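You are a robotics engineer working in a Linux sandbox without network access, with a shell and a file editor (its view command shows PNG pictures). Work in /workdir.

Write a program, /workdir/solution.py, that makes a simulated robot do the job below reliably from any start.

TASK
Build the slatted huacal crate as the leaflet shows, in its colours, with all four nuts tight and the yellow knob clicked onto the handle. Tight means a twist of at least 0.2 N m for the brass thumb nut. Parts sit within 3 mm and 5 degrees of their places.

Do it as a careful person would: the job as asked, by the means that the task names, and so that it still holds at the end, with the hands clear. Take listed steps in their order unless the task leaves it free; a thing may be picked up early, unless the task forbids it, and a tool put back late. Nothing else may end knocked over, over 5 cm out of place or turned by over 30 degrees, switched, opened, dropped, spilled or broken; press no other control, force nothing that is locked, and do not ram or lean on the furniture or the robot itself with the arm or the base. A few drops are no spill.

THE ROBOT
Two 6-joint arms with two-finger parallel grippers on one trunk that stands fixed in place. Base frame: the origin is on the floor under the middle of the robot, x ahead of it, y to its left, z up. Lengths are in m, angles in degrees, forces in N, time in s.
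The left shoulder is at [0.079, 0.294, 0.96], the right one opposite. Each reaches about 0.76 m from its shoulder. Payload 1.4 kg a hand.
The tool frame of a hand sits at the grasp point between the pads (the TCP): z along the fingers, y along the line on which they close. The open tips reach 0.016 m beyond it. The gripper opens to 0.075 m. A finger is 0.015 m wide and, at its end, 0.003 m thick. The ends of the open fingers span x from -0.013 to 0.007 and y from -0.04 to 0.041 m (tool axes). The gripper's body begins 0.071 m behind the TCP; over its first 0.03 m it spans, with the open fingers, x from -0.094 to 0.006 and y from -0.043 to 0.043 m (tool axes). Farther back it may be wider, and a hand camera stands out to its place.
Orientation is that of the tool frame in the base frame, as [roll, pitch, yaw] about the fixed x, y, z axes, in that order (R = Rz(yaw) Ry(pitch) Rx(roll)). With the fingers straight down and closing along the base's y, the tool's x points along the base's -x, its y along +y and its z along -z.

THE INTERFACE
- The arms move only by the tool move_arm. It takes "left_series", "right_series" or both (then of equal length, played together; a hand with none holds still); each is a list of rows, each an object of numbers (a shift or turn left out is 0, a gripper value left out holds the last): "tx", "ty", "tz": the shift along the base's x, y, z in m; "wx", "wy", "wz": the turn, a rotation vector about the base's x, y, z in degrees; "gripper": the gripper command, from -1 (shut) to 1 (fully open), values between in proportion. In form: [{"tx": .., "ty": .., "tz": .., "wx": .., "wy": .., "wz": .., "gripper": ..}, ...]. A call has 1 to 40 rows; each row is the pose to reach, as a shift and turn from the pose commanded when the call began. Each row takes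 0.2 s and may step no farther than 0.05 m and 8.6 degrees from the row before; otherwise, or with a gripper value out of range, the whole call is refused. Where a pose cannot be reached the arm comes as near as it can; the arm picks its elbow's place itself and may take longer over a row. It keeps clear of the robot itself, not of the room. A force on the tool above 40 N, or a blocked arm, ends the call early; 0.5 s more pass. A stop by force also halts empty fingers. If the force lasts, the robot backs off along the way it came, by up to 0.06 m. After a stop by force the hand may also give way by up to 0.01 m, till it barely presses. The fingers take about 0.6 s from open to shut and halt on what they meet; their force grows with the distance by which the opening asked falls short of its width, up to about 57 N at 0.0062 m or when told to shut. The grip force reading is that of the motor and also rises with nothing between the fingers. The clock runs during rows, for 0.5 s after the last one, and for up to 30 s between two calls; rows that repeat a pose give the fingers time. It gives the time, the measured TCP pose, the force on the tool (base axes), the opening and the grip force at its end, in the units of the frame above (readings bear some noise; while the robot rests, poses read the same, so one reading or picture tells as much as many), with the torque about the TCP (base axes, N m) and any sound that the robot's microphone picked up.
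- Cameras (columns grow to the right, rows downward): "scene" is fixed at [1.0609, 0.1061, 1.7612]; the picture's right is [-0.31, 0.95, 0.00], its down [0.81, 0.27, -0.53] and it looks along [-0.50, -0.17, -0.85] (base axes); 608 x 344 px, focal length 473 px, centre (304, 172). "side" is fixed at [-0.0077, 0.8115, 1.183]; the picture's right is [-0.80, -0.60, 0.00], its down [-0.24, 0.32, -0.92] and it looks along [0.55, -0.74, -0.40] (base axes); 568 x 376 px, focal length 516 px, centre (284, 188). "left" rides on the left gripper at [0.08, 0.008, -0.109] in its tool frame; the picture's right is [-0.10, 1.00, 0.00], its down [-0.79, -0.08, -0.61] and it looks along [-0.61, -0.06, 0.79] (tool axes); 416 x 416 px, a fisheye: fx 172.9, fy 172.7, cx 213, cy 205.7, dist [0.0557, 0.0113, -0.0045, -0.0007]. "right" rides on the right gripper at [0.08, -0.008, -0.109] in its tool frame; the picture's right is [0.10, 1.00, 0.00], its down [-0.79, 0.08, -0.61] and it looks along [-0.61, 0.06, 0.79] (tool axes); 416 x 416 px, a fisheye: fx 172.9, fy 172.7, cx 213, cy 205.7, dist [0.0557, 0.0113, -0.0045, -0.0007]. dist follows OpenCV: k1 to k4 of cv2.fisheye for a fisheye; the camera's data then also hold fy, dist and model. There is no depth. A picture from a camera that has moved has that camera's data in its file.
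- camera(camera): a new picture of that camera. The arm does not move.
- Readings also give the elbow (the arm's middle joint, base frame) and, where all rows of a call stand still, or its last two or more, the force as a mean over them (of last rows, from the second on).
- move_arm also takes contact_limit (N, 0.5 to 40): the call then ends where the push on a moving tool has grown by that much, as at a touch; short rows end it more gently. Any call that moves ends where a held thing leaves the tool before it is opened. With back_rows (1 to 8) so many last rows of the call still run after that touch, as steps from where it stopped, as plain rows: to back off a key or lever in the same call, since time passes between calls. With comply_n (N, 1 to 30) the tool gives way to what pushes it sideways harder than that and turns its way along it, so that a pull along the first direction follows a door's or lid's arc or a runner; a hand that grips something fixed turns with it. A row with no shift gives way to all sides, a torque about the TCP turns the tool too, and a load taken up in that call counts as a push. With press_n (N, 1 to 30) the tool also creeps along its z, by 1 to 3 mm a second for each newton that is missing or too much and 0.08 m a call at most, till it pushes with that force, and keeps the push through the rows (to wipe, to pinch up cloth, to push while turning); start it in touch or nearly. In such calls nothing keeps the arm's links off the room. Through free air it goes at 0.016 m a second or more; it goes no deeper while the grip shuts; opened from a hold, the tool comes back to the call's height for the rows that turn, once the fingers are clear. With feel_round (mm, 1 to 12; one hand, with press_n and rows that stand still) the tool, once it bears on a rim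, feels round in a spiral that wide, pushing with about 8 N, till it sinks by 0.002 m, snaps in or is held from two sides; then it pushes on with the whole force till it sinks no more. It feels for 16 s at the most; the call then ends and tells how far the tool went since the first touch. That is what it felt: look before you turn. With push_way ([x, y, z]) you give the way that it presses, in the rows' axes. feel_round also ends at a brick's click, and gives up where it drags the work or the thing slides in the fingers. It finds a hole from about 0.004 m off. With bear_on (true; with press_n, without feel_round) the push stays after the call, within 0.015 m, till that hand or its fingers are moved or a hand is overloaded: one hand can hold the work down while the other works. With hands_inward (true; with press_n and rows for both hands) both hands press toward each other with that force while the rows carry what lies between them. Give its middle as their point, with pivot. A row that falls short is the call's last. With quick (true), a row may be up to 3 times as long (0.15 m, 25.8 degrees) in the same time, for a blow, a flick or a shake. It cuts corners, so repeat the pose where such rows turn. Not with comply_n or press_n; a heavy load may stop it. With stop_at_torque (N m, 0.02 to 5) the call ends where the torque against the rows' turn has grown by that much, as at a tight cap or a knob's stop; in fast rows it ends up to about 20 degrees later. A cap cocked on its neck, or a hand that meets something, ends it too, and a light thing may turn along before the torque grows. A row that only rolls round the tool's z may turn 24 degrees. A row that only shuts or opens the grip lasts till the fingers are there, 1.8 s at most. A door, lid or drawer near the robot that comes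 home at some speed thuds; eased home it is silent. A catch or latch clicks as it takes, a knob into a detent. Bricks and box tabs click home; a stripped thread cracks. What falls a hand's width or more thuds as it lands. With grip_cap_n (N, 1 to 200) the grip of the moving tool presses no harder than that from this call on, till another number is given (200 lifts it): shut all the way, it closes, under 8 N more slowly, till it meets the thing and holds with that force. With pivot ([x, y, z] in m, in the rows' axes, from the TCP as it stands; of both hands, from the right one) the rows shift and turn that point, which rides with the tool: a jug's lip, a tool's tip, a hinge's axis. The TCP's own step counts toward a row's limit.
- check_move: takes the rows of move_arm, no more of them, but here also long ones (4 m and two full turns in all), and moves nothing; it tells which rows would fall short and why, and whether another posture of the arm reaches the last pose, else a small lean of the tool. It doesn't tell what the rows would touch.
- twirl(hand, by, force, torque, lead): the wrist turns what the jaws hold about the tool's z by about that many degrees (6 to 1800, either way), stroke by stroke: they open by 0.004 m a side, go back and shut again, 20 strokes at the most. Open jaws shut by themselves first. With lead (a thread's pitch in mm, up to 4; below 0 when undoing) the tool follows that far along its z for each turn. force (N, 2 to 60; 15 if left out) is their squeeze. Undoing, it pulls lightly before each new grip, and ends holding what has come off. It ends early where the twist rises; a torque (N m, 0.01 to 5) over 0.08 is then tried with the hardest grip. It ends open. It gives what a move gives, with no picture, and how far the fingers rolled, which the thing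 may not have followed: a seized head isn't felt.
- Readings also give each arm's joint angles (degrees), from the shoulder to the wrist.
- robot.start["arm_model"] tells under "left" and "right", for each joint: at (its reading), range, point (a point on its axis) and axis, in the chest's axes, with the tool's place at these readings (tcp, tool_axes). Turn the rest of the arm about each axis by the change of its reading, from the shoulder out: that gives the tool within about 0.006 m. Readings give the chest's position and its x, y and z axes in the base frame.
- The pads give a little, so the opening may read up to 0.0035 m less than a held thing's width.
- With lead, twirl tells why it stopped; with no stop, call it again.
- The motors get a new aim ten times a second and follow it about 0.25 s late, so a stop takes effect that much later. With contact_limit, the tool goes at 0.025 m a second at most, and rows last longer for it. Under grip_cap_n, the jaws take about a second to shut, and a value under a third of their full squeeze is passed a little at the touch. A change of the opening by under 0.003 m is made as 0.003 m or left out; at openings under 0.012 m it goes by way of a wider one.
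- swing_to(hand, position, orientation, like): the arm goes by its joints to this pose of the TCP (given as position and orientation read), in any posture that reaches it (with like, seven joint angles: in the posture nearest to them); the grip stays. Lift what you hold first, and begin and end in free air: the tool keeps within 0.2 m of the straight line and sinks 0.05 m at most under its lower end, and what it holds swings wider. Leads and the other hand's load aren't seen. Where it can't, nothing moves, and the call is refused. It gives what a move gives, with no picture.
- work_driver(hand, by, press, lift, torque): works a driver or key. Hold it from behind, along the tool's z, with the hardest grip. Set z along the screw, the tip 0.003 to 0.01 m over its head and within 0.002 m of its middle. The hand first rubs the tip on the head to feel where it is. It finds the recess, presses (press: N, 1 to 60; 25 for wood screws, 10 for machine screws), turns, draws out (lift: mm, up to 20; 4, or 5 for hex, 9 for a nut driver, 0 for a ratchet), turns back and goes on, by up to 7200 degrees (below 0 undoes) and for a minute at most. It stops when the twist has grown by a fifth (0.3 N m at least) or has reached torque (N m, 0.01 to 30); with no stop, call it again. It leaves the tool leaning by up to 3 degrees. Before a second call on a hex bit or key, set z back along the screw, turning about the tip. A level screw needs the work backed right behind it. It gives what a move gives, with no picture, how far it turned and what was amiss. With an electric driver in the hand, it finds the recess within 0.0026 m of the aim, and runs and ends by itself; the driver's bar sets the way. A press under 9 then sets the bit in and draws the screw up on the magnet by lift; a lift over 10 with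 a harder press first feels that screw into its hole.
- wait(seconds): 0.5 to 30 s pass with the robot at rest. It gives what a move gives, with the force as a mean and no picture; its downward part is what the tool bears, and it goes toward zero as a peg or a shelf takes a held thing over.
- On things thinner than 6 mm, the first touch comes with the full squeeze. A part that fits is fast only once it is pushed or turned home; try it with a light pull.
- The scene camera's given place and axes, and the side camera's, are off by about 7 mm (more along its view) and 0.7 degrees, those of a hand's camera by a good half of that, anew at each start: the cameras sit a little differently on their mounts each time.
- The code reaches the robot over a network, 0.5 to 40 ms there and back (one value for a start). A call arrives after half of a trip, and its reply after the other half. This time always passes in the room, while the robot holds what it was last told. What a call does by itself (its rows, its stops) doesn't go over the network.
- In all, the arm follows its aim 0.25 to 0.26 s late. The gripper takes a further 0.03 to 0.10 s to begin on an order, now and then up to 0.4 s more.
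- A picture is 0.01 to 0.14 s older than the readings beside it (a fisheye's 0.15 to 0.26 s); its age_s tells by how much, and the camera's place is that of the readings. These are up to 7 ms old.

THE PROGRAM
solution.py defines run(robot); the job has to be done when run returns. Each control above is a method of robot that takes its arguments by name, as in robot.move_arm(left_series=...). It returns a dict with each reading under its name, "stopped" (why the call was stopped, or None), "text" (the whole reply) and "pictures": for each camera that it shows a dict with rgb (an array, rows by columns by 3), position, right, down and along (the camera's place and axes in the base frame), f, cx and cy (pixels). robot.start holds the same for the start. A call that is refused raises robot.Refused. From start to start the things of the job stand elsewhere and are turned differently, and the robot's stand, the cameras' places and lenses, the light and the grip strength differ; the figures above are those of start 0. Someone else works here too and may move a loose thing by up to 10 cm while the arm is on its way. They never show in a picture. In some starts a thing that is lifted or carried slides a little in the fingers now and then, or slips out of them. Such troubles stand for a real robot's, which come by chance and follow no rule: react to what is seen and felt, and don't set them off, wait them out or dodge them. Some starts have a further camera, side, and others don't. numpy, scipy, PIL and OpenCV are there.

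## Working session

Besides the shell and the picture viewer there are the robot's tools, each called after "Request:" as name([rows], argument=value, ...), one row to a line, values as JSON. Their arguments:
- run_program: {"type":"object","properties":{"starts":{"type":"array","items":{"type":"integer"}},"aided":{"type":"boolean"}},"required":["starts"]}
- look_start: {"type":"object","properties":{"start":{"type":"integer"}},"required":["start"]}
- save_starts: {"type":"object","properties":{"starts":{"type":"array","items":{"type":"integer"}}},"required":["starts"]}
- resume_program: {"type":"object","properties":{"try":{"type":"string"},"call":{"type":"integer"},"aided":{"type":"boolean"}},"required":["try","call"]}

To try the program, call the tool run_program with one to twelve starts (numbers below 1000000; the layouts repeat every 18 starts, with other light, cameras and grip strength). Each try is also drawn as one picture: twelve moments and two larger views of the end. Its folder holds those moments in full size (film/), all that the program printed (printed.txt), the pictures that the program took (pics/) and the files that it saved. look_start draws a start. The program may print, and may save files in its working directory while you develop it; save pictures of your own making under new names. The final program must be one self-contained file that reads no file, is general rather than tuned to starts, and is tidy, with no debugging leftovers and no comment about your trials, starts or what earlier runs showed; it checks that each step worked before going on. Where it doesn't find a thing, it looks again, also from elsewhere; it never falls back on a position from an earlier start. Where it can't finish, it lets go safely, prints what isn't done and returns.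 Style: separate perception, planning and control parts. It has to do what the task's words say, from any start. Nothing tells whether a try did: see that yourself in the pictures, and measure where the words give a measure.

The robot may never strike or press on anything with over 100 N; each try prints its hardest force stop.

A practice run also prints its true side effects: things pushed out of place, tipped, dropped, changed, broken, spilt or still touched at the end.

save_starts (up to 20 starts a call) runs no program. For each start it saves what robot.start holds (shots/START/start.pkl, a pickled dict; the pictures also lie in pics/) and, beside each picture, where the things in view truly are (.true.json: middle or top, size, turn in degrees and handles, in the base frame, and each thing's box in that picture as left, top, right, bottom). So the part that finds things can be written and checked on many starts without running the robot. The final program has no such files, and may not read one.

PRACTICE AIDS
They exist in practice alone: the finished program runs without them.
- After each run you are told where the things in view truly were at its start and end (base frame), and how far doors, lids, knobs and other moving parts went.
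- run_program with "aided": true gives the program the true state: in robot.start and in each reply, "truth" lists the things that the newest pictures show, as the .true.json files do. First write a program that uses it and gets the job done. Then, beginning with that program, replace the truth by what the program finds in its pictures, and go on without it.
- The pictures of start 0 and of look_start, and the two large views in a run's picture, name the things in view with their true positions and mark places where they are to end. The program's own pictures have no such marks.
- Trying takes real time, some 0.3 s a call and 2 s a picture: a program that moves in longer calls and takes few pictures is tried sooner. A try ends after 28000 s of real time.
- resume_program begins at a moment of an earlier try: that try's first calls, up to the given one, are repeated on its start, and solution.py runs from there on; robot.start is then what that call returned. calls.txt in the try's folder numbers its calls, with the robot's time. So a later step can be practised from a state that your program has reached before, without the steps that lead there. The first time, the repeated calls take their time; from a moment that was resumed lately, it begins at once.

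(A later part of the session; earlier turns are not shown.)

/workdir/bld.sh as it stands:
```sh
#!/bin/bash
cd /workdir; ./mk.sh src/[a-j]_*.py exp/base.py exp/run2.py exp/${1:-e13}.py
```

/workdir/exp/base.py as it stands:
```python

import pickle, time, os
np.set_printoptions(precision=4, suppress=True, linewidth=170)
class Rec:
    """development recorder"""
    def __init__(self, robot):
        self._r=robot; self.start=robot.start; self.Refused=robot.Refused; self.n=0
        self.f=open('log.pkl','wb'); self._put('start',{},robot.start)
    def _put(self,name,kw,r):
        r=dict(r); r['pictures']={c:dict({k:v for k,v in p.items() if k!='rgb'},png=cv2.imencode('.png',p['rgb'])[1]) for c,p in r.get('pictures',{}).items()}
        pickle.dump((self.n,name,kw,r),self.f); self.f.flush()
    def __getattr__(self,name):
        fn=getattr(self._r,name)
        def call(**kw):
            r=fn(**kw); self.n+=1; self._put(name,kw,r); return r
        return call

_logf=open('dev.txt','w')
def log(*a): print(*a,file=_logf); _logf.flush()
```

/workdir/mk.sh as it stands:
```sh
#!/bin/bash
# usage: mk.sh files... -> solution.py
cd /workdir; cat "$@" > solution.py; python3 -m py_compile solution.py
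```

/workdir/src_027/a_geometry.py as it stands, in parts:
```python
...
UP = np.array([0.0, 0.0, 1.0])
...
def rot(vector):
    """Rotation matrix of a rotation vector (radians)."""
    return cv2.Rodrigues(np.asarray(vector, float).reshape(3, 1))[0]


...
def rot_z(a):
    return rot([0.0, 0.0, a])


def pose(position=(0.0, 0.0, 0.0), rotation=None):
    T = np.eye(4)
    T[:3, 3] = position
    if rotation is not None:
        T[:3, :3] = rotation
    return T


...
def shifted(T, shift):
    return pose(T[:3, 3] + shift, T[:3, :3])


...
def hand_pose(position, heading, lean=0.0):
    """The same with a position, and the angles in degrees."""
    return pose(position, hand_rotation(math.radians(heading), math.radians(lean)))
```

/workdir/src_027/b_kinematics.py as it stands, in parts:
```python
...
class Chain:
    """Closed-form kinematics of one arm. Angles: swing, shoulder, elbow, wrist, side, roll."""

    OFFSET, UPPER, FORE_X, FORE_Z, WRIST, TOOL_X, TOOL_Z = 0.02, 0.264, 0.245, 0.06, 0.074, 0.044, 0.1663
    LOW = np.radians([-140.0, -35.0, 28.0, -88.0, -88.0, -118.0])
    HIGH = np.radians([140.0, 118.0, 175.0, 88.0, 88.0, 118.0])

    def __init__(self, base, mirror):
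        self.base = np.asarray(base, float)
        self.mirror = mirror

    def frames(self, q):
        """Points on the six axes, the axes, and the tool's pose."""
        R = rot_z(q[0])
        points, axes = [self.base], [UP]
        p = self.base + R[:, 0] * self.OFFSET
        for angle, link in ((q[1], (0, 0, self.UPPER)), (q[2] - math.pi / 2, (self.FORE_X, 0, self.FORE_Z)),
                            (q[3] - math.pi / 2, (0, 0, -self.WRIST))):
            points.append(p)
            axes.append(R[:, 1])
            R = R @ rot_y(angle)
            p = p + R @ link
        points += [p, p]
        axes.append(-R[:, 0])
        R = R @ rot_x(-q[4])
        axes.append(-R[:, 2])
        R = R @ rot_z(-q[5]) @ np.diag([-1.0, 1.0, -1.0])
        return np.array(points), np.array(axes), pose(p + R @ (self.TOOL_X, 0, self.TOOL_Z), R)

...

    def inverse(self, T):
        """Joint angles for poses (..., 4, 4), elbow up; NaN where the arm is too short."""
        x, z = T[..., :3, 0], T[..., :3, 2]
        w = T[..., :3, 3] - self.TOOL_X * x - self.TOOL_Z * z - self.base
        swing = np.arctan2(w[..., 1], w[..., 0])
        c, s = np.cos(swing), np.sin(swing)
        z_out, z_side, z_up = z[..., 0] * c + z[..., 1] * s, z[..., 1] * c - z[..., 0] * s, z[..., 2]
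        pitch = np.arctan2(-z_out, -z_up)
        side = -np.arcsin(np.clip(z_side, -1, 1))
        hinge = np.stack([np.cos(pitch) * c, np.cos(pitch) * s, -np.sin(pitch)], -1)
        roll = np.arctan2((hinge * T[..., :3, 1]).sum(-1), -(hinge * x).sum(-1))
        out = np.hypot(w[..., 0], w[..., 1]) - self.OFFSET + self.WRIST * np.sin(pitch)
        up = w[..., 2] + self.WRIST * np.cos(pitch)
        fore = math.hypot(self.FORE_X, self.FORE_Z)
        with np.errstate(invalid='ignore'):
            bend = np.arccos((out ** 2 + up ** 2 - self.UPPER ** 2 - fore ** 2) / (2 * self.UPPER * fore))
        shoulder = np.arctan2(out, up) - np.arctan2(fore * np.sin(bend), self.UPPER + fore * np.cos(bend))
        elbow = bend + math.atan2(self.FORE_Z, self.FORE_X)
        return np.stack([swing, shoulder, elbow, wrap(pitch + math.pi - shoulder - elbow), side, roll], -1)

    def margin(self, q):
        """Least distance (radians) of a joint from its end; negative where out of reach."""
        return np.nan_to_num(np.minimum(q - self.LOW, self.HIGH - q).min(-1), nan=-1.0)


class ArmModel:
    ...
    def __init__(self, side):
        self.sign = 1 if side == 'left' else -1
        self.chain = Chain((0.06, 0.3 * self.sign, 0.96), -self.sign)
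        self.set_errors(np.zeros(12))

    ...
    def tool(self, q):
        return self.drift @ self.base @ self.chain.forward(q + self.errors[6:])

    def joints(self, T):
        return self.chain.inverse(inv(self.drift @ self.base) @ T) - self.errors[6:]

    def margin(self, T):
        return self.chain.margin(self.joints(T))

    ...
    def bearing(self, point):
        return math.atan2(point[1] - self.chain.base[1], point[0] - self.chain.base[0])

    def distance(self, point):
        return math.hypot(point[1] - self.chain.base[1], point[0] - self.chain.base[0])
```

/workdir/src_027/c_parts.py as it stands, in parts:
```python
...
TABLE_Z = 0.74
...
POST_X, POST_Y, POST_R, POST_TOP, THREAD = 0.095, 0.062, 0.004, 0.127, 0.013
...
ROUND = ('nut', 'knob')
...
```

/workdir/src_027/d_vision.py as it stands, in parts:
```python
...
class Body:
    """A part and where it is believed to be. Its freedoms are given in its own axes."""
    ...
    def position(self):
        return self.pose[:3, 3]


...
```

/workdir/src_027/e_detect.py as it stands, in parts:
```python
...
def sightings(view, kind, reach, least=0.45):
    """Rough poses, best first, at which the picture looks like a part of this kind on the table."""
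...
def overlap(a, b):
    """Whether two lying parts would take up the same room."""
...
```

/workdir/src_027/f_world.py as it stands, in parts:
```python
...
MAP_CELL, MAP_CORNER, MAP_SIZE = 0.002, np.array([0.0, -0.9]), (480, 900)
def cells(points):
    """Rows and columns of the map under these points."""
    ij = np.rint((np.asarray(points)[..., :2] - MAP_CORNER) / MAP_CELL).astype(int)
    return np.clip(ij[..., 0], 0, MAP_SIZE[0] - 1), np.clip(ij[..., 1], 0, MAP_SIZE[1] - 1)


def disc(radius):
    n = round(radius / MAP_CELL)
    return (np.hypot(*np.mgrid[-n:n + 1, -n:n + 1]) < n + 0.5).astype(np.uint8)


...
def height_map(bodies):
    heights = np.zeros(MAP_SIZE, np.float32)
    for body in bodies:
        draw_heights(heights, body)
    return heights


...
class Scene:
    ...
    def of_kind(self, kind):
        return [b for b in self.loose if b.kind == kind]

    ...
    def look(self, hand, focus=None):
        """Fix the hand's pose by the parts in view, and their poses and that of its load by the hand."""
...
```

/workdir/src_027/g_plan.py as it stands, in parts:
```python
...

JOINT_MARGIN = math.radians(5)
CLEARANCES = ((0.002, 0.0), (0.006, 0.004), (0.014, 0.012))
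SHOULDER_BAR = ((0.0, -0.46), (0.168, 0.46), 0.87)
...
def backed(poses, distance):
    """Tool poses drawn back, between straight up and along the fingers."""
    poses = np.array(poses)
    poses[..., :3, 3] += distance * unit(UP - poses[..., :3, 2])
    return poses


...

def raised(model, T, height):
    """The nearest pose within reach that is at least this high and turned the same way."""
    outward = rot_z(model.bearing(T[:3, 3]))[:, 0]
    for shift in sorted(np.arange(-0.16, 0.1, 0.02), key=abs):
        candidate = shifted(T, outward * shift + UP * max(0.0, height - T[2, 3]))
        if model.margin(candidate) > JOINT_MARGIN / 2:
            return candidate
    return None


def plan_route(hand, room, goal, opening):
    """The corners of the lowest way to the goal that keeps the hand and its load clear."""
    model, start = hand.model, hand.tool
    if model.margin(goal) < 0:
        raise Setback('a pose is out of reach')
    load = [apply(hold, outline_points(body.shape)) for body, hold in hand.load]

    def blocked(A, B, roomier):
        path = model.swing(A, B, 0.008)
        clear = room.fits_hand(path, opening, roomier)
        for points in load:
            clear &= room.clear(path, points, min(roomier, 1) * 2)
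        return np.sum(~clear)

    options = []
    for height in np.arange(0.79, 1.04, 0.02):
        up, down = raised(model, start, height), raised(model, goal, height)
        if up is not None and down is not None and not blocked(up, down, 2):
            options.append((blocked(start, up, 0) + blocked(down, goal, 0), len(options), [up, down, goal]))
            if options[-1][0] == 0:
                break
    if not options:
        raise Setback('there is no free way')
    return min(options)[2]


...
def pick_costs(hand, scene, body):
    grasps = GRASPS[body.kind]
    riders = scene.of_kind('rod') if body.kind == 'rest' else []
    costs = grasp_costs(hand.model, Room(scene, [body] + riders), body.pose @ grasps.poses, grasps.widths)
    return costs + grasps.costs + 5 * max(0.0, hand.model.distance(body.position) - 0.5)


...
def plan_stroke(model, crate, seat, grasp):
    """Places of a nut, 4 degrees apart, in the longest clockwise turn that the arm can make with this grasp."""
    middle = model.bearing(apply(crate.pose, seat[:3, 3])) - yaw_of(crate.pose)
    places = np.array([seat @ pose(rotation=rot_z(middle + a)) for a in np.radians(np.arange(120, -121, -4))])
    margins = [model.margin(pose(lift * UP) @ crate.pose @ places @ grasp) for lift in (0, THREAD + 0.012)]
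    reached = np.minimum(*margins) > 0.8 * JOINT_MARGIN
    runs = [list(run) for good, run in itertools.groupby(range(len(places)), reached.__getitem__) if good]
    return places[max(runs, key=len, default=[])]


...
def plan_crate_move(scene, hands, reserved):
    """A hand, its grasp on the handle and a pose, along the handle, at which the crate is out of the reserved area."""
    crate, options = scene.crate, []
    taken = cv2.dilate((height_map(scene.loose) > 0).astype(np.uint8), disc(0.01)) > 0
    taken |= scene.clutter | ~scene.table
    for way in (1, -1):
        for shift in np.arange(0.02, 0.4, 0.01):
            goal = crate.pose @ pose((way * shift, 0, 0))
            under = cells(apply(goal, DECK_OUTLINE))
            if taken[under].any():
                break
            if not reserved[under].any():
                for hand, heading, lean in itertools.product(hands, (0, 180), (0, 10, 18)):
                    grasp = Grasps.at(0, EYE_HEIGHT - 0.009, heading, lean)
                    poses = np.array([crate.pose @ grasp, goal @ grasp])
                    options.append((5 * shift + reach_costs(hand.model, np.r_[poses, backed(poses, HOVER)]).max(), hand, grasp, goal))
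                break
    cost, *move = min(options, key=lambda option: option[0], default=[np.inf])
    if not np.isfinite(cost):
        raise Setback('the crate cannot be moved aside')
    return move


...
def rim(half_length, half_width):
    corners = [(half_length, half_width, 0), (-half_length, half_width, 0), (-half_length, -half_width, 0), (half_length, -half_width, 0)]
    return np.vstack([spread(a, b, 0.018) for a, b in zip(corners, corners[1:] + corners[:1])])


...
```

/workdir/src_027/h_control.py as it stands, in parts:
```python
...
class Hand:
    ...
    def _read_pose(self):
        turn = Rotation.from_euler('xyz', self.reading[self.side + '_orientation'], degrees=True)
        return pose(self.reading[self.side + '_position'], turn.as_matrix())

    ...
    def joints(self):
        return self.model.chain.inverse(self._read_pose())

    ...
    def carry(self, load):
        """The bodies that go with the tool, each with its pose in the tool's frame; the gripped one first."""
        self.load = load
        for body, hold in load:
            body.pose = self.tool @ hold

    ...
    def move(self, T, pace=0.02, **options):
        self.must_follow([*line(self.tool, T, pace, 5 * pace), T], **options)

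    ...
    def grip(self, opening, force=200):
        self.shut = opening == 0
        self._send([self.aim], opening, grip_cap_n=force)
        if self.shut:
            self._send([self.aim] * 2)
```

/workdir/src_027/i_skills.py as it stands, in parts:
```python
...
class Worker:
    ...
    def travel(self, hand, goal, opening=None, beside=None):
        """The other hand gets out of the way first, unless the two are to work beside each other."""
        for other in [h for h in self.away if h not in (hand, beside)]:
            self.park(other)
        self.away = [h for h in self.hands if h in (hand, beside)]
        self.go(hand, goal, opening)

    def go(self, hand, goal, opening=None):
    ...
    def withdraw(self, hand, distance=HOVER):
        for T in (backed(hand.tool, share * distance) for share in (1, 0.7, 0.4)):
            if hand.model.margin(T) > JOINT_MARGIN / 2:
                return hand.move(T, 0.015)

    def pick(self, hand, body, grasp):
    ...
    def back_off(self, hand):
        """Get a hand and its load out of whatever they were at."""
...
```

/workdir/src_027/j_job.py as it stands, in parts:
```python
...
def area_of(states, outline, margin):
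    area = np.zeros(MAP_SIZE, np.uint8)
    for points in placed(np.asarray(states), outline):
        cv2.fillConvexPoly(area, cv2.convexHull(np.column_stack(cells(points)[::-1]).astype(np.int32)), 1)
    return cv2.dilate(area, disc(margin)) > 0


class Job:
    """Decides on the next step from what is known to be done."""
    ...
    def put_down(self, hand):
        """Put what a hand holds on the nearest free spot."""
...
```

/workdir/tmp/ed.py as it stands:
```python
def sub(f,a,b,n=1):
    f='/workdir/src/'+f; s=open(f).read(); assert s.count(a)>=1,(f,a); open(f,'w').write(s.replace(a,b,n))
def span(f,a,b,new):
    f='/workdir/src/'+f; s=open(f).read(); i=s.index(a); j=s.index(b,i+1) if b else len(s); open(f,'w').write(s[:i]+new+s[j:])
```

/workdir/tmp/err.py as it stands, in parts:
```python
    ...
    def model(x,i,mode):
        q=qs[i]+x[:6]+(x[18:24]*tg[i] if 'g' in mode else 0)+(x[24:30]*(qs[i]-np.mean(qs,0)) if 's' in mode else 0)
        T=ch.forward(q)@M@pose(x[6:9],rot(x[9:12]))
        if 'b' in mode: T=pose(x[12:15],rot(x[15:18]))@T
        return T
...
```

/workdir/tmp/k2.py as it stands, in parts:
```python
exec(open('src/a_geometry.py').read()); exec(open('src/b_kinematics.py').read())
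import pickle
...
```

View /workdir/tmp/a.png

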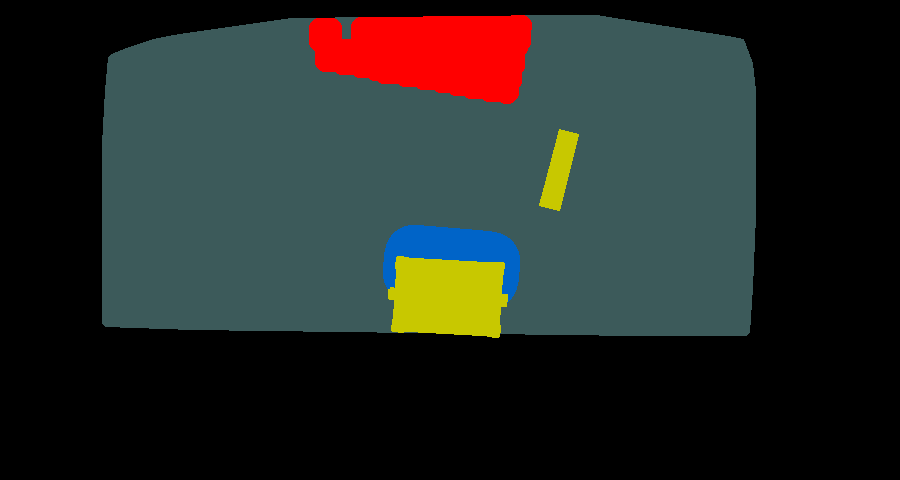

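```bash
cd /workdir; ps aux | grep replay | head -3; cat tmp/rep027.txt; sed -n 85,315p src/d_vision.py
```

```text
agent    12523  0.0  0.0   4320  2660 ?        S    05:08   0:00 grep replay
done 36


class Body:
    """A part and where it is believed to be. Its freedoms are given in its own axes."""

    def __init__(self, kind, T, shape=None):
        self.kind, self.shape, self.pose = kind, shape or SHAPES[kind], T
        self.doubt, self.parts = np.zeros(6), []

    def may_slide(self, distance, angle):
        self.doubt = np.array([distance, distance, 0.0, 0.0, 0.0, 0.0 if self.kind in ROUND else angle])
        return self

    @property
    def position(self):
        return self.pose[:3, 3]


def cast(origin, rays, bodies):
    """What each ray meets first: distance, a number for the face, the colour expected, the body."""
    n = len(rays)
    depth = (TABLE_Z - origin[2]) / np.minimum(rays[:, 2], -1e-3)
    face, owner = np.zeros(n, int), np.full(n, -1)
    colour = np.tile(np.array(COLOUR['table'], float), (n, 1))
    number = 0
    for index, body in enumerate(bodies):
        R, towards = body.pose[:3, :3], body.position - origin
        near = np.flatnonzero(towards @ towards - np.maximum(rays @ towards, 0) ** 2 < (body.shape.radius + 0.003) ** 2)
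        if not len(near):
            continue
        o, d = -towards @ R, rays[near] @ R
        d[d == 0] = 1e-9

        def enter(hit, t, normal, side, paint):
            hit = hit & (t > 0) & (t < depth[near])
            i = near[hit]
            depth[i], face[i], owner[i] = t[hit], number + side[hit], index
            colour[i] = np.outer(0.55 + 0.45 * np.maximum(normal[hit] @ R[2], 0), paint)

        for centre, half, paint in body.shape.boxes:
            middle, spread = (centre - o) / d, half / np.abs(d)
            side = (middle - spread).argmax(1)
            t = (middle - spread).max(1)
            number += 4
            enter(t < (middle + spread).min(1), t, -np.eye(3)[side] * np.sign(d), side, paint)
        for centre, axis, radius, half, paint, _ in body.shape.cylinders:
            oa, da = (o - centre) @ axis, d @ axis
            op, dp = o - centre - oa * axis, d - np.outer(da, axis)
            a, b = 1 - da * da + 1e-12, dp @ op
            square = b * b - a * (op @ op - radius ** 2)
            root = np.sqrt(np.maximum(square, 0))
            wall, cap = (-b - root) / a, -oa / da - half / np.abs(da)
            t, side = np.maximum(wall, cap), (cap > wall).astype(int)
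            normal = np.where(side[:, None], -np.outer(np.sign(da), axis), (op + t[:, None] * dp) / radius)
            number += 4
            enter((square > 0) & (t < np.minimum((root - b) / a, -oa / da + half / np.abs(da))), t, normal, side, paint)
        for centre, axis, radius in body.shape.holes:
            offset = o + depth[near, None] * d - centre
            i = near[(owner[near] == index) & (np.abs(offset @ axis) < 1e-4) & ((offset ** 2).sum(1) < radius ** 2)]
            number += 1
            face[i] = -number
            colour[i] *= 0.25
    return depth, face, colour, owner


def edge_points(body, eye):
    """Points (body's frame), tangents and kinds of the edges that face a camera at eye."""
    eye = apply(inv(body.pose), eye)
    e = body.shape.edges
    sight = unit(eye - e[:, :3])
    facing = np.maximum((sight * e[:, 6:9]).sum(1), (sight * e[:, 9:12]).sum(1))
    e = e[facing > np.where(e[:, 12] == EDGE, 0.05, 0.25)]
    points, tangents, kinds = [e[:, :3]], [e[:, 3:6]], [e[:, 12]]
    for centre, axis, radius, half, _, count in body.shape.cylinders:
        out = eye - centre - ((eye - centre) @ axis) * axis
        c = radius / norm(out)
        if c < 0.8:
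            along = centre + np.outer((2 * np.arange(count) + 1 - count) * half / count, axis)
            for side in (1, -1):
                points.append(along + radius * (c * unit(out) + side * math.sqrt(1 - c * c) * np.cross(axis, unit(out))))
                tangents.append(np.tile(axis, (count, 1)))
                kinds.append(np.full(count, EDGE))
    return np.vstack(points), np.vstack(tangents), np.concatenate(kinds).astype(int)


class Edges:
    """The edge points of some bodies that one view should show, and where it does show them."""

    def __init__(self, view, bodies, others=()):
        self.view, self.bodies = view, bodies
        eye = view.pose[:3, 3]
        parts = [edge_points(b, eye) for b in bodies]
        self.owner = np.concatenate([np.full(len(p[0]), i) for i, p in enumerate(parts)])
        self.local, self.tangent, self.kind = (np.concatenate([p[k] for p in parts]) for k in range(3))
        self._keep(view.sees(view.pixels(self.points())))
        uv, normal = self._in_picture()
        probes = uv[:, None] + np.array([0, -0.7, 0.7, -2.8, 2.8])[:, None] * normal[:, None]
        depth, face, colour, owner = cast(eye, view.rays(probes).reshape(-1, 3), list(bodies) + list(others))
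        depth, face, colour, owner = depth.reshape(-1, 5), face.reshape(-1, 5), colour.reshape(-1, 5, 3), owner.reshape(-1, 5)
        self.outer = owner[:, 1] != owner[:, 2]
        self.before, self.after = np.minimum(colour[:, 1], view.ceiling), np.minimum(colour[:, 2], view.ceiling)
        crowded = (face[:, 1] != face[:, 3]) | (face[:, 2] != face[:, 4])
        self.weight = np.where(self.kind == HOLE, 1.5, np.where(crowded, 0.35, 1.0))
        sight = self.points() - eye
        slant = np.maximum(norm(np.cross(unit(sight), self._turned(self.tangent)), axis=1, keepdims=True), 0.2)
        hidden = ((norm(sight, axis=1, keepdims=True) - depth[:, :3]) * slant > (0.0015, 0.008, 0.008)).any(1)
        plain = (norm(self.after - self.before, axis=1) > 25) | (self.kind == GROOVE)
        self._keep(plain & ~hidden & view.sees(probes[:, 3]) & view.sees(probes[:, 4]))

    def _keep(self, chosen):
        for name in ('owner', 'local', 'tangent', 'kind', 'before', 'after', 'weight', 'outer'):
            if hasattr(self, name):
                setattr(self, name, getattr(self, name)[chosen])

    def _turned(self, vectors):
        return np.einsum('nij,nj->ni', np.array([b.pose[:3, :3] for b in self.bodies])[self.owner], vectors)

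    def points(self):
        return self._turned(self.local) + np.array([b.position for b in self.bodies])[self.owner]

    def _in_picture(self):
        points = self.points()
        uv = self.view.pixels(points)
        along = unit(self.view.pixels(points + 1e-4 * self._turned(self.tangent)) - uv)
        return uv, along[:, ::-1] * (-1, 1)

    def search(self, reach):
        """Look up to reach pixels to each side of every point for the expected change of colour."""
        uv, self.normal = self._in_picture()
        self.target, self.found = uv, np.zeros(len(uv), bool)
        if not len(uv):
            return
        offsets = np.arange(-math.ceil(reach) - 2.5, math.ceil(reach) + 2.6, 0.5)
        line = uv[:, None] + offsets[:, None] * self.normal[:, None]
        aside = 0.7 * (self.normal[:, ::-1] * (1, -1))[:, None]
        profile = sum(self.view.sample(line + k * aside) for k in (-1, 0, 1)) / 3
        change = self.after - self.before
        size = norm(change, axis=1, keepdims=True) + 1e-6
        step = profile[:, 5:-3] - profile[:, 3:-5] + 0.5 * (profile[:, 6:-2] - profile[:, 2:-6])
        response = (step * (change / size)[:, None]).sum(2) / (1.2 * size)
        luma = profile @ LUMA
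        valley = (np.minimum(luma[:, :-8] + luma[:, 1:-7], luma[:, 8:] + luma[:, 7:-1]) / 2
                  - (luma[:, 3:-5] + 2 * luma[:, 4:-4] + luma[:, 5:-3]) / 4)
        groove = self.kind == GROOVE
        response[groove] = valley[groove] / 60
        offsets = offsets[5:-5]
        middle = response[:, 1:-1]
        peak = (middle >= response[:, :-2]) & (middle > response[:, 2:]) & self.view.sees(line[:, 5:-5])
        score = np.where(peak & (middle > 0.2), np.minimum(middle, 1.0) * np.exp(-0.7 * (offsets / reach) ** 2), 0)
        best, rows = score.argmax(1), np.arange(len(uv))
        a, b, c = (response[rows, best + k] for k in range(3))
        shift = offsets[best] + 0.25 * (a - c) / np.minimum(a - 2 * b + c, -1e-6)
        self.found = score[rows, best] > 0
        self.target = uv + np.where(self.found, shift, 0)[:, None] * self.normal

    def equations(self):
        """Misfits in pixels, and their slopes by the camera's and the owner's own six freedoms."""
        view, T = self.view, self.view.pose
        p = apply(inv(T), self.points())
        uv, slopes = view.slopes(p)
        g = np.einsum('ni,nij->nj', self.normal, slopes)
        turns = np.array([b.pose[:3, :3] for b in self.bodies])[self.owner]
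        h = np.einsum('nj,nji->ni', g @ T[:3, :3].T, turns)
        misfit = ((uv - self.target) * self.normal).sum(1)
        return misfit, np.hstack([-g, np.cross(g, p), h, np.cross(self.local, h)])

    def agreement(self, tolerance=1.0):
        """For each body: how many of its points fit, and how many should be seen."""
        good = self.found & (np.abs(self.equations()[0]) < tolerance)
        return (np.bincount(self.owner, good, len(self.bodies)), np.bincount(self.owner, None, len(self.bodies)))


class Outline(Edges):
    """Only the outline: brass in the shade of the hand shows nothing within it."""

    def __init__(self, view, bodies, others=()):
        super().__init__(view, bodies, others)
        self._keep(self.outer)


def own_step(A, B):
    """The step in A's own axes that takes it to B."""
    return difference(np.eye(4), inv(A) @ B)


def fit_views(views, shown, camera_spread, reaches, others=(), edge_type=Edges):
    """Move the cameras (within their covariance) and the bodies (within their doubts) till the edges meet the pictures."""
    bodies = list(dict.fromkeys(body for group in shown for body in group))
    movers = list(views) + bodies
    priors = [m.pose.copy() for m in movers]
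    spread = block_diag(camera_spread, *(np.diag(b.doubt ** 2) for b in bodies))
    free = np.flatnonzero(np.diag(spread) > 0)
    stiffness = np.linalg.inv(spread[np.ix_(free, free)])
    for round_, reach in enumerate(reaches):
        if round_ in (0, len(reaches) - 2):
            edges = [edge_type(view, group, others) for view, group in zip(views, shown)]
        for e in edges:
            e.search(reach)
        for scale in (0.6 * reach, 0.35 * reach, 0.3 * reach):
            information, pull = np.zeros_like(spread), np.zeros(len(spread))
            for k, e in enumerate(edges):
                misfit, slopes = e.equations()
                weight = e.found * e.weight / (1 + (misfit / scale) ** 2) ** 2 / 0.7 ** 2
                for i, body in enumerate(e.bodies):
                    own = e.owner == i
                    at = (6 * np.array([[k], [movers.index(body)]]) + np.arange(6)).ravel()
                    information[np.ix_(at, at)] += slopes[own].T @ (slopes[own] * weight[own, None])
                    pull[at] += slopes[own].T @ (weight * misfit)[own]
            strayed = np.concatenate([own_step(p, m.pose) for p, m in zip(priors, movers)])[free]
            step = np.zeros(len(spread))
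            step[free] = -np.linalg.solve(information[np.ix_(free, free)] + stiffness, pull[free] + stiffness @ strayed)
            for mover, s in zip(movers, step.reshape(-1, 6)):
                mover.pose = mover.pose @ pose(s[:3], rot(s[3:]))
    return edges


def fit(view, bodies, camera_doubt=(0, 0), reaches=(5, 3, 2, 1.5), others=(), edge_type=Edges):
    """The same for one view, whose camera is in doubt by a distance and an angle."""
    return fit_views([view], [bodies], np.diag(np.repeat(camera_doubt, 3) ** 2.0), reaches, others, edge_type)[0]


# --------------------------------------------------------------------------------------
# Perception: the hand in its own camera
# --------------------------------------------------------------------------------------

# A finger's outline (mm, from its pad): down its back, round the tip, up its inner edge.
FINGER_OUTLINE = np.array([(7.9, 19.0, -44.9), (8.0, 11.0, -26.3), (7.8, 6.3, -14.4), (7.6, 2.8, 6.2), (7.7, 1.7, 11.2),
                           (6.3, 0.8, 14.0), (4.3, 0.3, 15.1), (-5.0, 0.1, 14.8), (-18.0, -0.1, -1.3),
                           (-55.9, 2.4, -44.2)]) / 1000
FINGER_ROOT = np.array([(-90, 2, -62), (8, 3, -66), (9, 23.5, -66), (9, 23.5, -56)]) / 1000
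```

```bash
cd /workdir; pkill -f "for s in" ; pkill -f replay.py; sleep 1; pkill -f replay.py; ps aux | grep -c replay.py; cat src/a_geometry.py | sed -n 1,102p | grep -n "^def \|^[A-Z_]* = " ; grep -n "def hand_pose" -A8 src/a_geometry.py; grep -n "mirror" src/*.py
cat > tmp/p1.py <<'E'
exec(open('/workdir/tmp/ed.py').read())
span('b_kinematics.py',"    LOW = np.radians","    def frames",'''
    def __init__(self, sign):
        """Swung far inward, the arm would meet the trunk."""
        self.base = np.array([0.06, 0.3 * sign, 0.96])
        self.low = np.radians([-108 + 32 * sign, -35, 28, -88, -88, -118])
        self.high = np.radians([108 + 32 * sign, 118, 175, 88, 88, 118])

''')
sub('b_kinematics.py',"np.minimum(q - self.LOW, self.HIGH - q)","np.minimum(q - self.low, self.high - q)")
sub('b_kinematics.py',"Chain((0.06, 0.3 * self.sign, 0.96), -self.sign)","Chain(self.sign)")
sub('b_kinematics.py','''    def inverse(self, T):
        """Joint angles for poses (..., 4, 4), elbow up; NaN where the arm is too short."""''','''    def inverse(self, T, or_stretched=False):
        """Joint angles for poses (..., 4, 4), elbow up. Where the arm is too short: NaN, or those of the stretched arm."""''')
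sub('b_kinematics.py','''        with np.errstate(invalid='ignore'):
            bend = np.arccos((out ** 2 + up ** 2 - self.UPPER ** 2 - fore ** 2) / (2 * self.UPPER * fore))
''','''        straightness = (out ** 2 + up ** 2 - self.UPPER ** 2 - fore ** 2) / (2 * self.UPPER * fore)
        with np.errstate(invalid='ignore'):
            bend = np.arccos(np.minimum(straightness, 0.9999) if or_stretched else straightness)
''')
sub('h_control.py',"self.model.chain.inverse(self._read_pose())","self.model.chain.inverse(self._read_pose(), or_stretched=True)")
span('g_plan.py',"def raised(model","def plan_route",'''def first_in_range(model, poses, start):
    """The first of the poses that is within the arm's range, or else hardly nearer to its end than the start is."""
    margins = model.margin(np.array(poses))
    return next((T for least in (JOINT_MARGIN / 2, model.margin(start) - 0.03) for T, margin in zip(poses, margins) if margin > least), None)


def raised(model, T, height):
    """The nearest pose within reach that is at least this high and turned the same way."""
    outward, lift = rot_z(model.bearing(T[:3, 3]))[:, 0], UP * max(0.0, height - T[2, 3])
    return first_in_range(model, [shifted(T, outward * shift + lift) for shift in sorted(np.arange(-0.16, 0.1, 0.02), key=abs)], T)


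''')
sub('i_skills.py','''        for T in (backed(hand.tool, share * distance) for share in (1, 0.7, 0.4)):
            if hand.model.margin(T) > JOINT_MARGIN / 2:
                return hand.move(T, 0.015)
''','''        T = first_in_range(hand.model, [backed(hand.tool, share * distance) for share in (1, 0.7, 0.4)], hand.tool)
        if T is not None:
            hand.move(T, 0.015)
''')
sub('g_plan.py','''    margins = [model.margin(pose(lift * UP) @ crate.pose @ places @ grasp) for lift in (0, THREAD + 0.012)]
    reached = np.minimum(*margins) > 0.8 * JOINT_MARGIN
''','''    joints = model.joints(np.array([pose(lift * UP) @ crate.pose @ places @ grasp for lift in (0, THREAD + 0.012)]))
    reached = ((model.chain.margin(joints) > 0.8 * JOINT_MARGIN) & (joints[..., 2] > WELL_BENT)).all(0)
''')
sub('g_plan.py',"JOINT_MARGIN = math.radians(5)\n","JOINT_MARGIN, WELL_BENT = math.radians(5), math.radians(38)\n")
sub('g_plan.py','''    taken |= scene.clutter | ~scene.table
    for way in (1, -1):
        for shift in np.arange(0.02, 0.4, 0.01):
            goal = crate.pose @ pose((way * shift, 0, 0))
''','''    taken |= scene.clutter | (cv2.dilate(scene.table.astype(np.uint8), disc(0.03)) == 0)
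    for way in (1, -1):
        for shift in np.arange(0.02, 0.4, 0.01):
            goal = shifted(crate.pose, (0, way * shift, 0))
''')
sub('g_plan.py',"and a pose, along the handle, at which","and a pose to the left or right at which")
E
python tmp/p1.py; sed -n 6,20p src/b_kinematics.py; grep -n "LOW\|HIGH" src/*.py tmp/mock.py
```

```text
1
17:UP = np.array([0.0, 0.0, 1.0])
20:def unit(v):
25:def rot(vector):
30:def rotvec(matrix):
37:def rot_x(a):
41:def rot_y(a):
45:def rot_z(a):
49:def pose(position=(0.0, 0.0, 0.0), rotation=None):
57:def apply(T, points):
61:def shifted(T, shift):
65:def difference(A, B):
70:def displaced(T, step):
74:def line(A, B, distance, angle):
81:def yaw_of(T):
85:def wrap(angle, period=2 * math.pi):
89:def placed(states, points):
95:def hand_rotation(heading, lean=0.0, bank=0.0):
100:def hand_pose(position, heading, lean=0.0):
100:def hand_pose(position, heading, lean=0.0):
101-    """The same with a position, and the angles in degrees."""
102-    return pose(position, hand_rotation(math.radians(heading), math.radians(lean)))
src/b_kinematics.py:13:    def __init__(self, base, mirror):
src/b_kinematics.py:15:        self.mirror = mirror
src/i_skills.py:16:def mirrored(hand, position, heading, lean):
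src/i_skills.py:59:        self.go(hand, mirrored(hand, *PARK))
src/i_skills.py:468:                    self.go(hand, mirrored(hand, *spec))
src/j_job.py:14:            T = mirrored(hand, *spec)
class Chain:
    """Closed-form kinematics of one arm. Angles: swing, shoulder, elbow, wrist, side, roll."""

    OFFSET, UPPER, FORE_X, FORE_Z, WRIST, TOOL_X, TOOL_Z = 0.02, 0.264, 0.245, 0.06, 0.074, 0.044, 0.1663

    def __init__(self, sign):
        """Swung far inward, the arm would meet the trunk."""
        self.base = np.array([0.06, 0.3 * sign, 0.96])
        self.low = np.radians([-108 + 32 * sign, -35, 28, -88, -88, -118])
        self.high = np.radians([108 + 32 * sign, 118, 175, 88, 88, 118])

    def frames(self, q):
        """Points on the six axes, the axes, and the tool's pose."""
        R = rot_z(q[0])
        points, axes = [self.base], [UP]
```

```bash
cd /workdir; sed -n 95,102p src/a_geometry.py; cat exp/e14.py | head -30; (python tmp/mock.py 0 1 2 3 4 5 6 7 8 > tmp/m1.txt 2>&1 &) ; python tmp/mock.py 9 10 11 12 13 14 15 16 17 > tmp/m2.txt 2>&1; sleep 15; cat tmp/m1.txt tmp/m2.txt | sed -e 's/^\([0-9]* cpu [0-9]* robot [0-9]*\).*#/\1 /'
```

```text
def hand_rotation(heading, lean=0.0, bank=0.0):
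    """Fingers down, camera behind; they lean forward along the heading and bank to its left."""
    return rot_z(heading) @ rot_x(bank) @ rot_y(-lean) @ np.diag([-1.0, 1.0, -1.0])


def hand_pose(position, heading, lean=0.0):
    """The same with a position, and the angles in degrees."""
    return pose(position, hand_rotation(math.radians(heading), math.radians(lean)))
MOST_SETBACKS=4; MAXCALLS=100000; RESUME=('025_start23',729)
def _tail(T): return [shifted(T, -d * UP) for d in (0.009, 0.013, 0.016, 0.016)]
def _w(T,size,z0,z1,n=36,period=6,twist=4.4,tilt=0.0,zamp=0.0,zper=4,axis=None):
    out=[]
    for k in range(1,n+1):
        lean=axis*tilt*min(1,k/3)*(1 if k<n*0.8 else 0) if tilt else np.zeros(3)
        out.append(displaced(T,np.r_[size*math.sin(2*math.pi*k/period)*rot_z(1.14*k/period)[:,0]+(z0+(z1-z0)*k/n+zamp*math.cos(2*math.pi*k/zper))*UP, lean+UP*twist*size*math.sin(4.32*k/period)]))
    return out
def _circ(T,size,z0,z1,n=36):
    return [displaced(T,np.r_[size*(0.4+0.6*k/n)*rot_z(0.8*k)[:,0]+(z0+(z1-z0)*k/n)*UP,0,0,0.035*math.sin(1.9*k)]) for k in range(1,n+1)]
STR={'now':lambda T,a,h:_w(T,.004,.003,-.005),
     'tilt':lambda T,a,h:_w(T,.005,.002,-.007,tilt=.003/h,axis=a),
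     'dither':lambda T,a,h:_w(T,.005,-.003,-.005,period=9,zamp=.007),
     'slow':lambda T,a,h:_w(T,.005,-.005,-.008,period=12),
     'twist':lambda T,a,h:_w(T,.004,-.003,-.008,twist=12),
     'firm':lambda T,a,h:_w(T,.008,-.010,-.012,period=8),
     'circ':lambda T,a,h:_circ(T,.005,-.003,-.008)}
def pass_shoulders(self,hand,place,rim):
    body=hand.load[0][0]; half=body.shape.holes[0][0][0]; res={k:[] for k in STR}
    for rep in range(99):
        for name,f in STR.items():
            T=self.tool_for(hand,place,rim); a=body.pose[:3,1]; P=f(T,a,half)+_tail(T)
            hs=[]
            for part in (P[:18],P[18:36],P[36:]):
                hand.must_follow(part,touching=True); hs.append((self.offsets(body,place)[:,2]-rim)*1e3)
            ok=hs[-1].max()<-6.5; res[name].append(int(ok))
            log('    trial',name,int(ok),np.round(np.ravel(hs),1),np.round(hand.force),(state_of(self.scene.crate.pose)*(1e3,1e3,57.3)).round(1))
            if rep>=5 and ok:
                log('RES',body.kind,res); print(body.kind,{k:'%d/%d'%(sum(v),len(v)) for k,v in res.items()}); return
            hand.move(shifted(hand.tool,(rim+0.006-self.offsets(body,place)[:,2].min())*UP),0.006)
0 cpu 45 robot 1119 N53 RUNl N53 RUNr N52 RUNl l:nut(0,39) NUTl34 RUNr HOLDr TIGHl TIGHl HOLDl TIGHr TIGHr r:rod(-114,32) RODr HOLDl l:knob(0,32) >0.40,0.30 l:knob(0,30) KNOBl CRATEl0.18 r:rest(-70,18) >0.41,-0.07
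1 cpu 42 robot 1119 N53 RUNl N53 RUNl N53 RUNr l:nut(0,39) NUTl34 RUNr HOLDr TIGHl TIGHl HOLDl TIGHr TIGHr r:rod(-114,32) RODr HOLDl l:knob(0,22) KNOBl CRATEl0.20 r:rest(-70,18) >0.31,-0.04
2 cpu 49 robot 1227 N53 RUNl r:nut(0,18) NUTr52 RUNr r:nut(0,18) NUTr52 RUNr r:nut(0,39) NUTr38 RUNl HOLDr TIGHl TIGHl HOLDl TIGHr TIGHr r:rod(-114,32) RODr HOLDl r:knob(0,0) >0.50,-0.04 l:knob(0,38) KNOBl CRATEl0.13 r:rest(-70,18) >0.36,-0.12
3 cpu 43 robot 1091 N53 RUNl N53 RUNr N52 RUNl l:nut(0,25) NUTl30 RUNr HOLDr TIGHl TIGHl HOLDl TIGHr TIGHr r:rod(-114,32) RODr HOLDl l:knob(0,22) KNOBl CRATEr-0.06 r:rest(70,39) >0.33,0.18
4 cpu 59 robot 1236 N53 RUNl N53 RUNl r:nut(0,18) NUTr52 RUNr r:nut(0,18) NUTr52 RUNr HOLDr TIGHl TIGHl HOLDl TIGHr TIGHr r:rod(-114,32) RODr HOLDl r:knob(0,0) >0.50,-0.04 l:knob(0,38) KNOBl CRATEl0.13 r:rest(-70,18) >0.37,-0.11
5 cpu 40 robot 1155 N52 RUNl N52 RUNl l:nut(0,25) NUTl51 RUNr l:nut(0,39) NUTl34 RUNr HOLDr TIGHl TIGHl HOLDl TIGHr TIGHr r:rod(-114,39) RODr HOLDl l:knob(0,32) >0.40,0.30 l:knob(0,38) KNOBl CRATEl0.24 r:rest(-70,18) >0.39,-0.00
6 cpu 41 robot 1160 N53 RUNr N53 RUNl N53 RUNl l:nut(0,25) NUTl30 RUNr HOLDl TIGHr TIGHr HOLDr TIGHl TIGHl r:rod(-114,32) RODr HOLDl r:knob(0,25) >0.50,0.02 l:knob(0,38) KNOBl CRATEl0.41 r:rest(-70,18) >0.35,0.16
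7 cpu 49 robot 1169 r:nut(0,18) NUTr53 RUNr N52 RUNl N52 RUNl N52 RUNr HOLDr TIGHl TIGHl HOLDl TIGHr TIGHr r:rod(-114,32) RODr HOLDl r:knob(0,0) >0.46,-0.12 l:knob(0,30) KNOBl CRATEl0.20 r:rest(-70,18) >0.37,-0.05
Traceback (most recent call last):
  File "/workdir/tmp/mock.py", line 46, in <module>
    sc,H=scene_of(s); J=mock_job(sc,H); LOG.clear(); t=time.time(); ims.append(plan_img(sc.bodies)); shown=False
         ~~~~~~~~^^^
  File "/workdir/tmp/mock.py", line 31, in scene_of
    d=pickle.load(open('/workdir/tmp/scenes.pkl','rb'))[s]; H=[MH('left'),MH('right')]
      ~~~~~~~~~~~~~~~~~~~~~~~~~~~~~~~~~~~~~~~~~~~~~~~~~^^^
KeyError: 8
9 cpu 49 robot 1124 N53 RUNl N53 RUNr N52 RUNl l:nut(0,32) NUTl32 RUNr HOLDr TIGHl TIGHl HOLDl TIGHr TIGHr r:rod(-114,32) RODr HOLDl r:knob(0,0) >0.42,-0.14 l:knob(0,30) KNOBl CRATEr-0.15 r:rest(70,32) >0.36,0.10
10 cpu 49 robot 1131 N53 RUNl r:nut(0,18) NUTr52 RUNr r:nut(0,18) NUTr52 RUNr N52 RUNl HOLDr TIGHl TIGHl HOLDl TIGHr TIGHr r:rod(-114,32) RODr HOLDl r:knob(0,0) >0.50,0.00 l:knob(0,38) KNOBl CRATEr-0.14 r:rest(70,18) >0.32,0.10
11 cpu 51 robot 1158 N53 RUNl N53 RUNl N53 RUNr l:nut(0,39) NUTl34 RUNr HOLDr TIGHl TIGHl HOLDl TIGHr TIGHr r:rod(-114,32) RODr HOLDl r:knob(0,0) >0.42,-0.14 l:knob(0,38) KNOBl CRATEr-0.10 r:rest(70,39) >0.38,0.16
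12 cpu 51 robot 1125 N53 RUNl N53 RUNl N53 RUNr l:nut(0,32) NUTl32 RUNr HOLDr TIGHl TIGHl HOLDl TIGHr TIGHr r:rod(-114,32) RODr HOLDl l:knob(0,38) KNOBl CRATEl0.24 r:rest(-70,18) >0.42,-0.00
13 cpu 50 robot 1197 N53 RUNr N52 RUNl N52 RUNl l:nut(0,32) NUTl32 RUNr HOLDr TIGHl TIGHl HOLDl TIGHr TIGHr r:rod(-114,32) RODr HOLDl r:knob(0,0) >0.50,-0.02 l:knob(0,38) KNOBl CRATEl0.13 r:rest(-70,18) >0.39,-0.12
14 cpu 39 robot 1161 N53 RUNl N53 RUNl r:nut(0,18) NUTr53 RUNr l:nut(0,39) NUTl30 RUNr HOLDl TIGHr TIGHr HOLDr TIGHl TIGHl r:rod(-114,32) RODr HOLDl r:knob(0,32) >0.38,0.22 l:knob(0,30) KNOBl CRATEl0.17 r:rest(-70,18) >0.40,-0.08
15 cpu 39 robot 1088 N53 RUNl N53 RUNl N53 RUNr l:nut(0,25) NUTl32 RUNr HOLDr TIGHl TIGHl HOLDl TIGHr TIGHr r:rod(-114,32) RODr HOLDl l:knob(0,32) >0.40,0.30 l:knob(0,30) KNOBl CRATEr-0.18 r:rest(70,39) >0.38,0.07
16 cpu 44 robot 1173 N52 RUNl N52 RUNl N52 RUNr l:nut(0,25) NUTl32 RUNr HOLDr TIGHl TIGHl HOLDl TIGHr TIGHr r:rod(-114,32) RODr HOLDl r:knob(0,0) >0.50,-0.04 l:knob(0,38) KNOBl CRATEr-0.04 r:rest(70,45) >0.35,0.21
17 cpu 29 robot 1180 N52 RUNl N52 RUNl r:nut(0,18) NUTr52 RUNr l:nut(0,39) NUTl34 RUNr HOLDr TIGHl TIGHl HOLDl TIGHr TIGHr r:rod(-114,32) RODr HOLDl r:knob(0,0) >0.42,-0.14 l:knob(0,30) KNOBl CRATEl0.28 r:rest(-70,18) >0.37,0.04
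```

```bash
cd /workdir; cat > exp/e15.py <<'E'
MOST_SETBACKS=4; MAXCALLS=100000; RESUME=None
def _drop(job, body, rng, reserved):
    sc, W = job.scene, job.worker
    costs = {h: pick_costs(h, sc, body) for h in job.hands}
    hand = min(costs, key=lambda h: costs[h].min())
    if not np.isfinite(costs[hand].min()): return None
    W.pick(hand, body, int(costs[hand].argmin()))
    taken = (height_map([b for b in sc.bodies if b is not body]) > 0) | sc.clutter | ~sc.table | reserved
    far = cv2.distanceTransform((~taken).astype(np.uint8), cv2.DIST_L2, 3) * MAP_CELL
    x, y = np.mgrid[0.3:0.56:0.01, -0.6:0.6:0.01].reshape(2, -1); P = np.column_stack([x, y, x * 0 + TABLE_Z])
    d = np.array([hand.model.distance(p) for p in P])
    p = P[np.argmax(np.minimum(far[cells(P)], 0.12) - 1.0 * np.maximum(0, np.abs(d - 0.36) - 0.1))]
    lean0 = math.degrees(math.acos(-hand.tool[2, 2]))
    tilt = rng.choice([0, 20, 35, 45]) * (1 if lean0 < 25 else -1)
    T = hand_pose((0, 0, 0), math.degrees(hand.model.bearing(p)), lean0 + (tilt if body.kind in ROUND + ('blue',) else 0))
    if body.kind not in ROUND: T = pose(rotation=rot(rot_z(hand.model.bearing(p))[:, 0] * math.radians(rng.choice([0, 25, 40])))) @ T
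    T = shifted(T, p + UP * rng.uniform(0.07, 0.12) - (T @ hand.hold)[:3, 3])
    W.travel(hand, T)
    hand.carry([]); sc.loose.remove(body); hand.grip(0.06); hand.grip(0.04)
    log('dropped', body.kind, p, tilt)
    return hand, p
def work(job, refusal):
    sc, W = job.scene, job.worker; robot = job.hands[0].robot; Job.last = job
    rng = np.random.default_rng(int(abs(robot.start['left_position'][0]) * 1e5)); out = []
    reserved = np.zeros(MAP_SIZE, bool)
    todo = sc.of_kind('knob') + sc.of_kind('nut')[:2] + sc.of_kind('blue') + sc.of_kind('nut')[2:3] + sorted(sc.of_kind('short'), key=lambda b: b.position[0])[:1] + sorted(sc.of_kind('red') + sc.of_kind('white'), key=lambda b: b.position[0])[:1]
    for body in todo:
        try:
            if body not in sc.loose: continue
            known = list(sc.bodies)
            r = _drop(job, body, rng, reserved)
            if r is None: continue
            hand, p = r; b = math.degrees(hand.model.bearing(p))
            def shoot(T, tag):
                W.go(hand, T, 0.04); v = sc.look(hand)
                out.append(dict(kind=body.kind, tag=tag, n=robot.n, pose=v.pose, tool=hand.tool, opening=hand.opening, p=p, side=hand.side, known=[(k.kind, k.pose) for k in known if k is not body]))
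                pickle.dump(out, open('drops.pkl', 'wb')); return v
            v = shoot(hand_pose(p + 0.15 * UP, b, 5), 'far')
            S = [T for T in sightings(v, body.kind, 0.35, 0.3) if not any(overlap(Body(body.kind, T), k) for k in known if k is not body) and not reserved[cells(T[:3, 3])]]
            if S:
                q = min(S, key=lambda T: norm(T[:3, 3] - p))[:3, 3]; log('  at', q, q - p); b = math.degrees(hand.model.bearing(q)); h = 0.085 if body.kind == 'blue' else 0.055
                for turn, lean in ((0, 18), (60, 10)):
                    shoot(hand_pose(q + h * UP, b + turn, lean), 'near'); out[-1]['p'] = q
                pickle.dump(out, open('drops.pkl', 'wb')); p = q
            reserved |= area_of([(p[0], p[1], 0)], rim(0.01, 0.01), 0.02 if body.kind in ROUND else 0.05)
        except (Setback, refusal) as s:
            log('SETBACK', s)
            for hand in job.hands:
                with contextlib.suppress(Setback, refusal):
                    W.back_off(hand)
                    if hand.load: job.put_down(hand)
Job.work = work
E
./bld.sh e15
```

```text
(no output)
```

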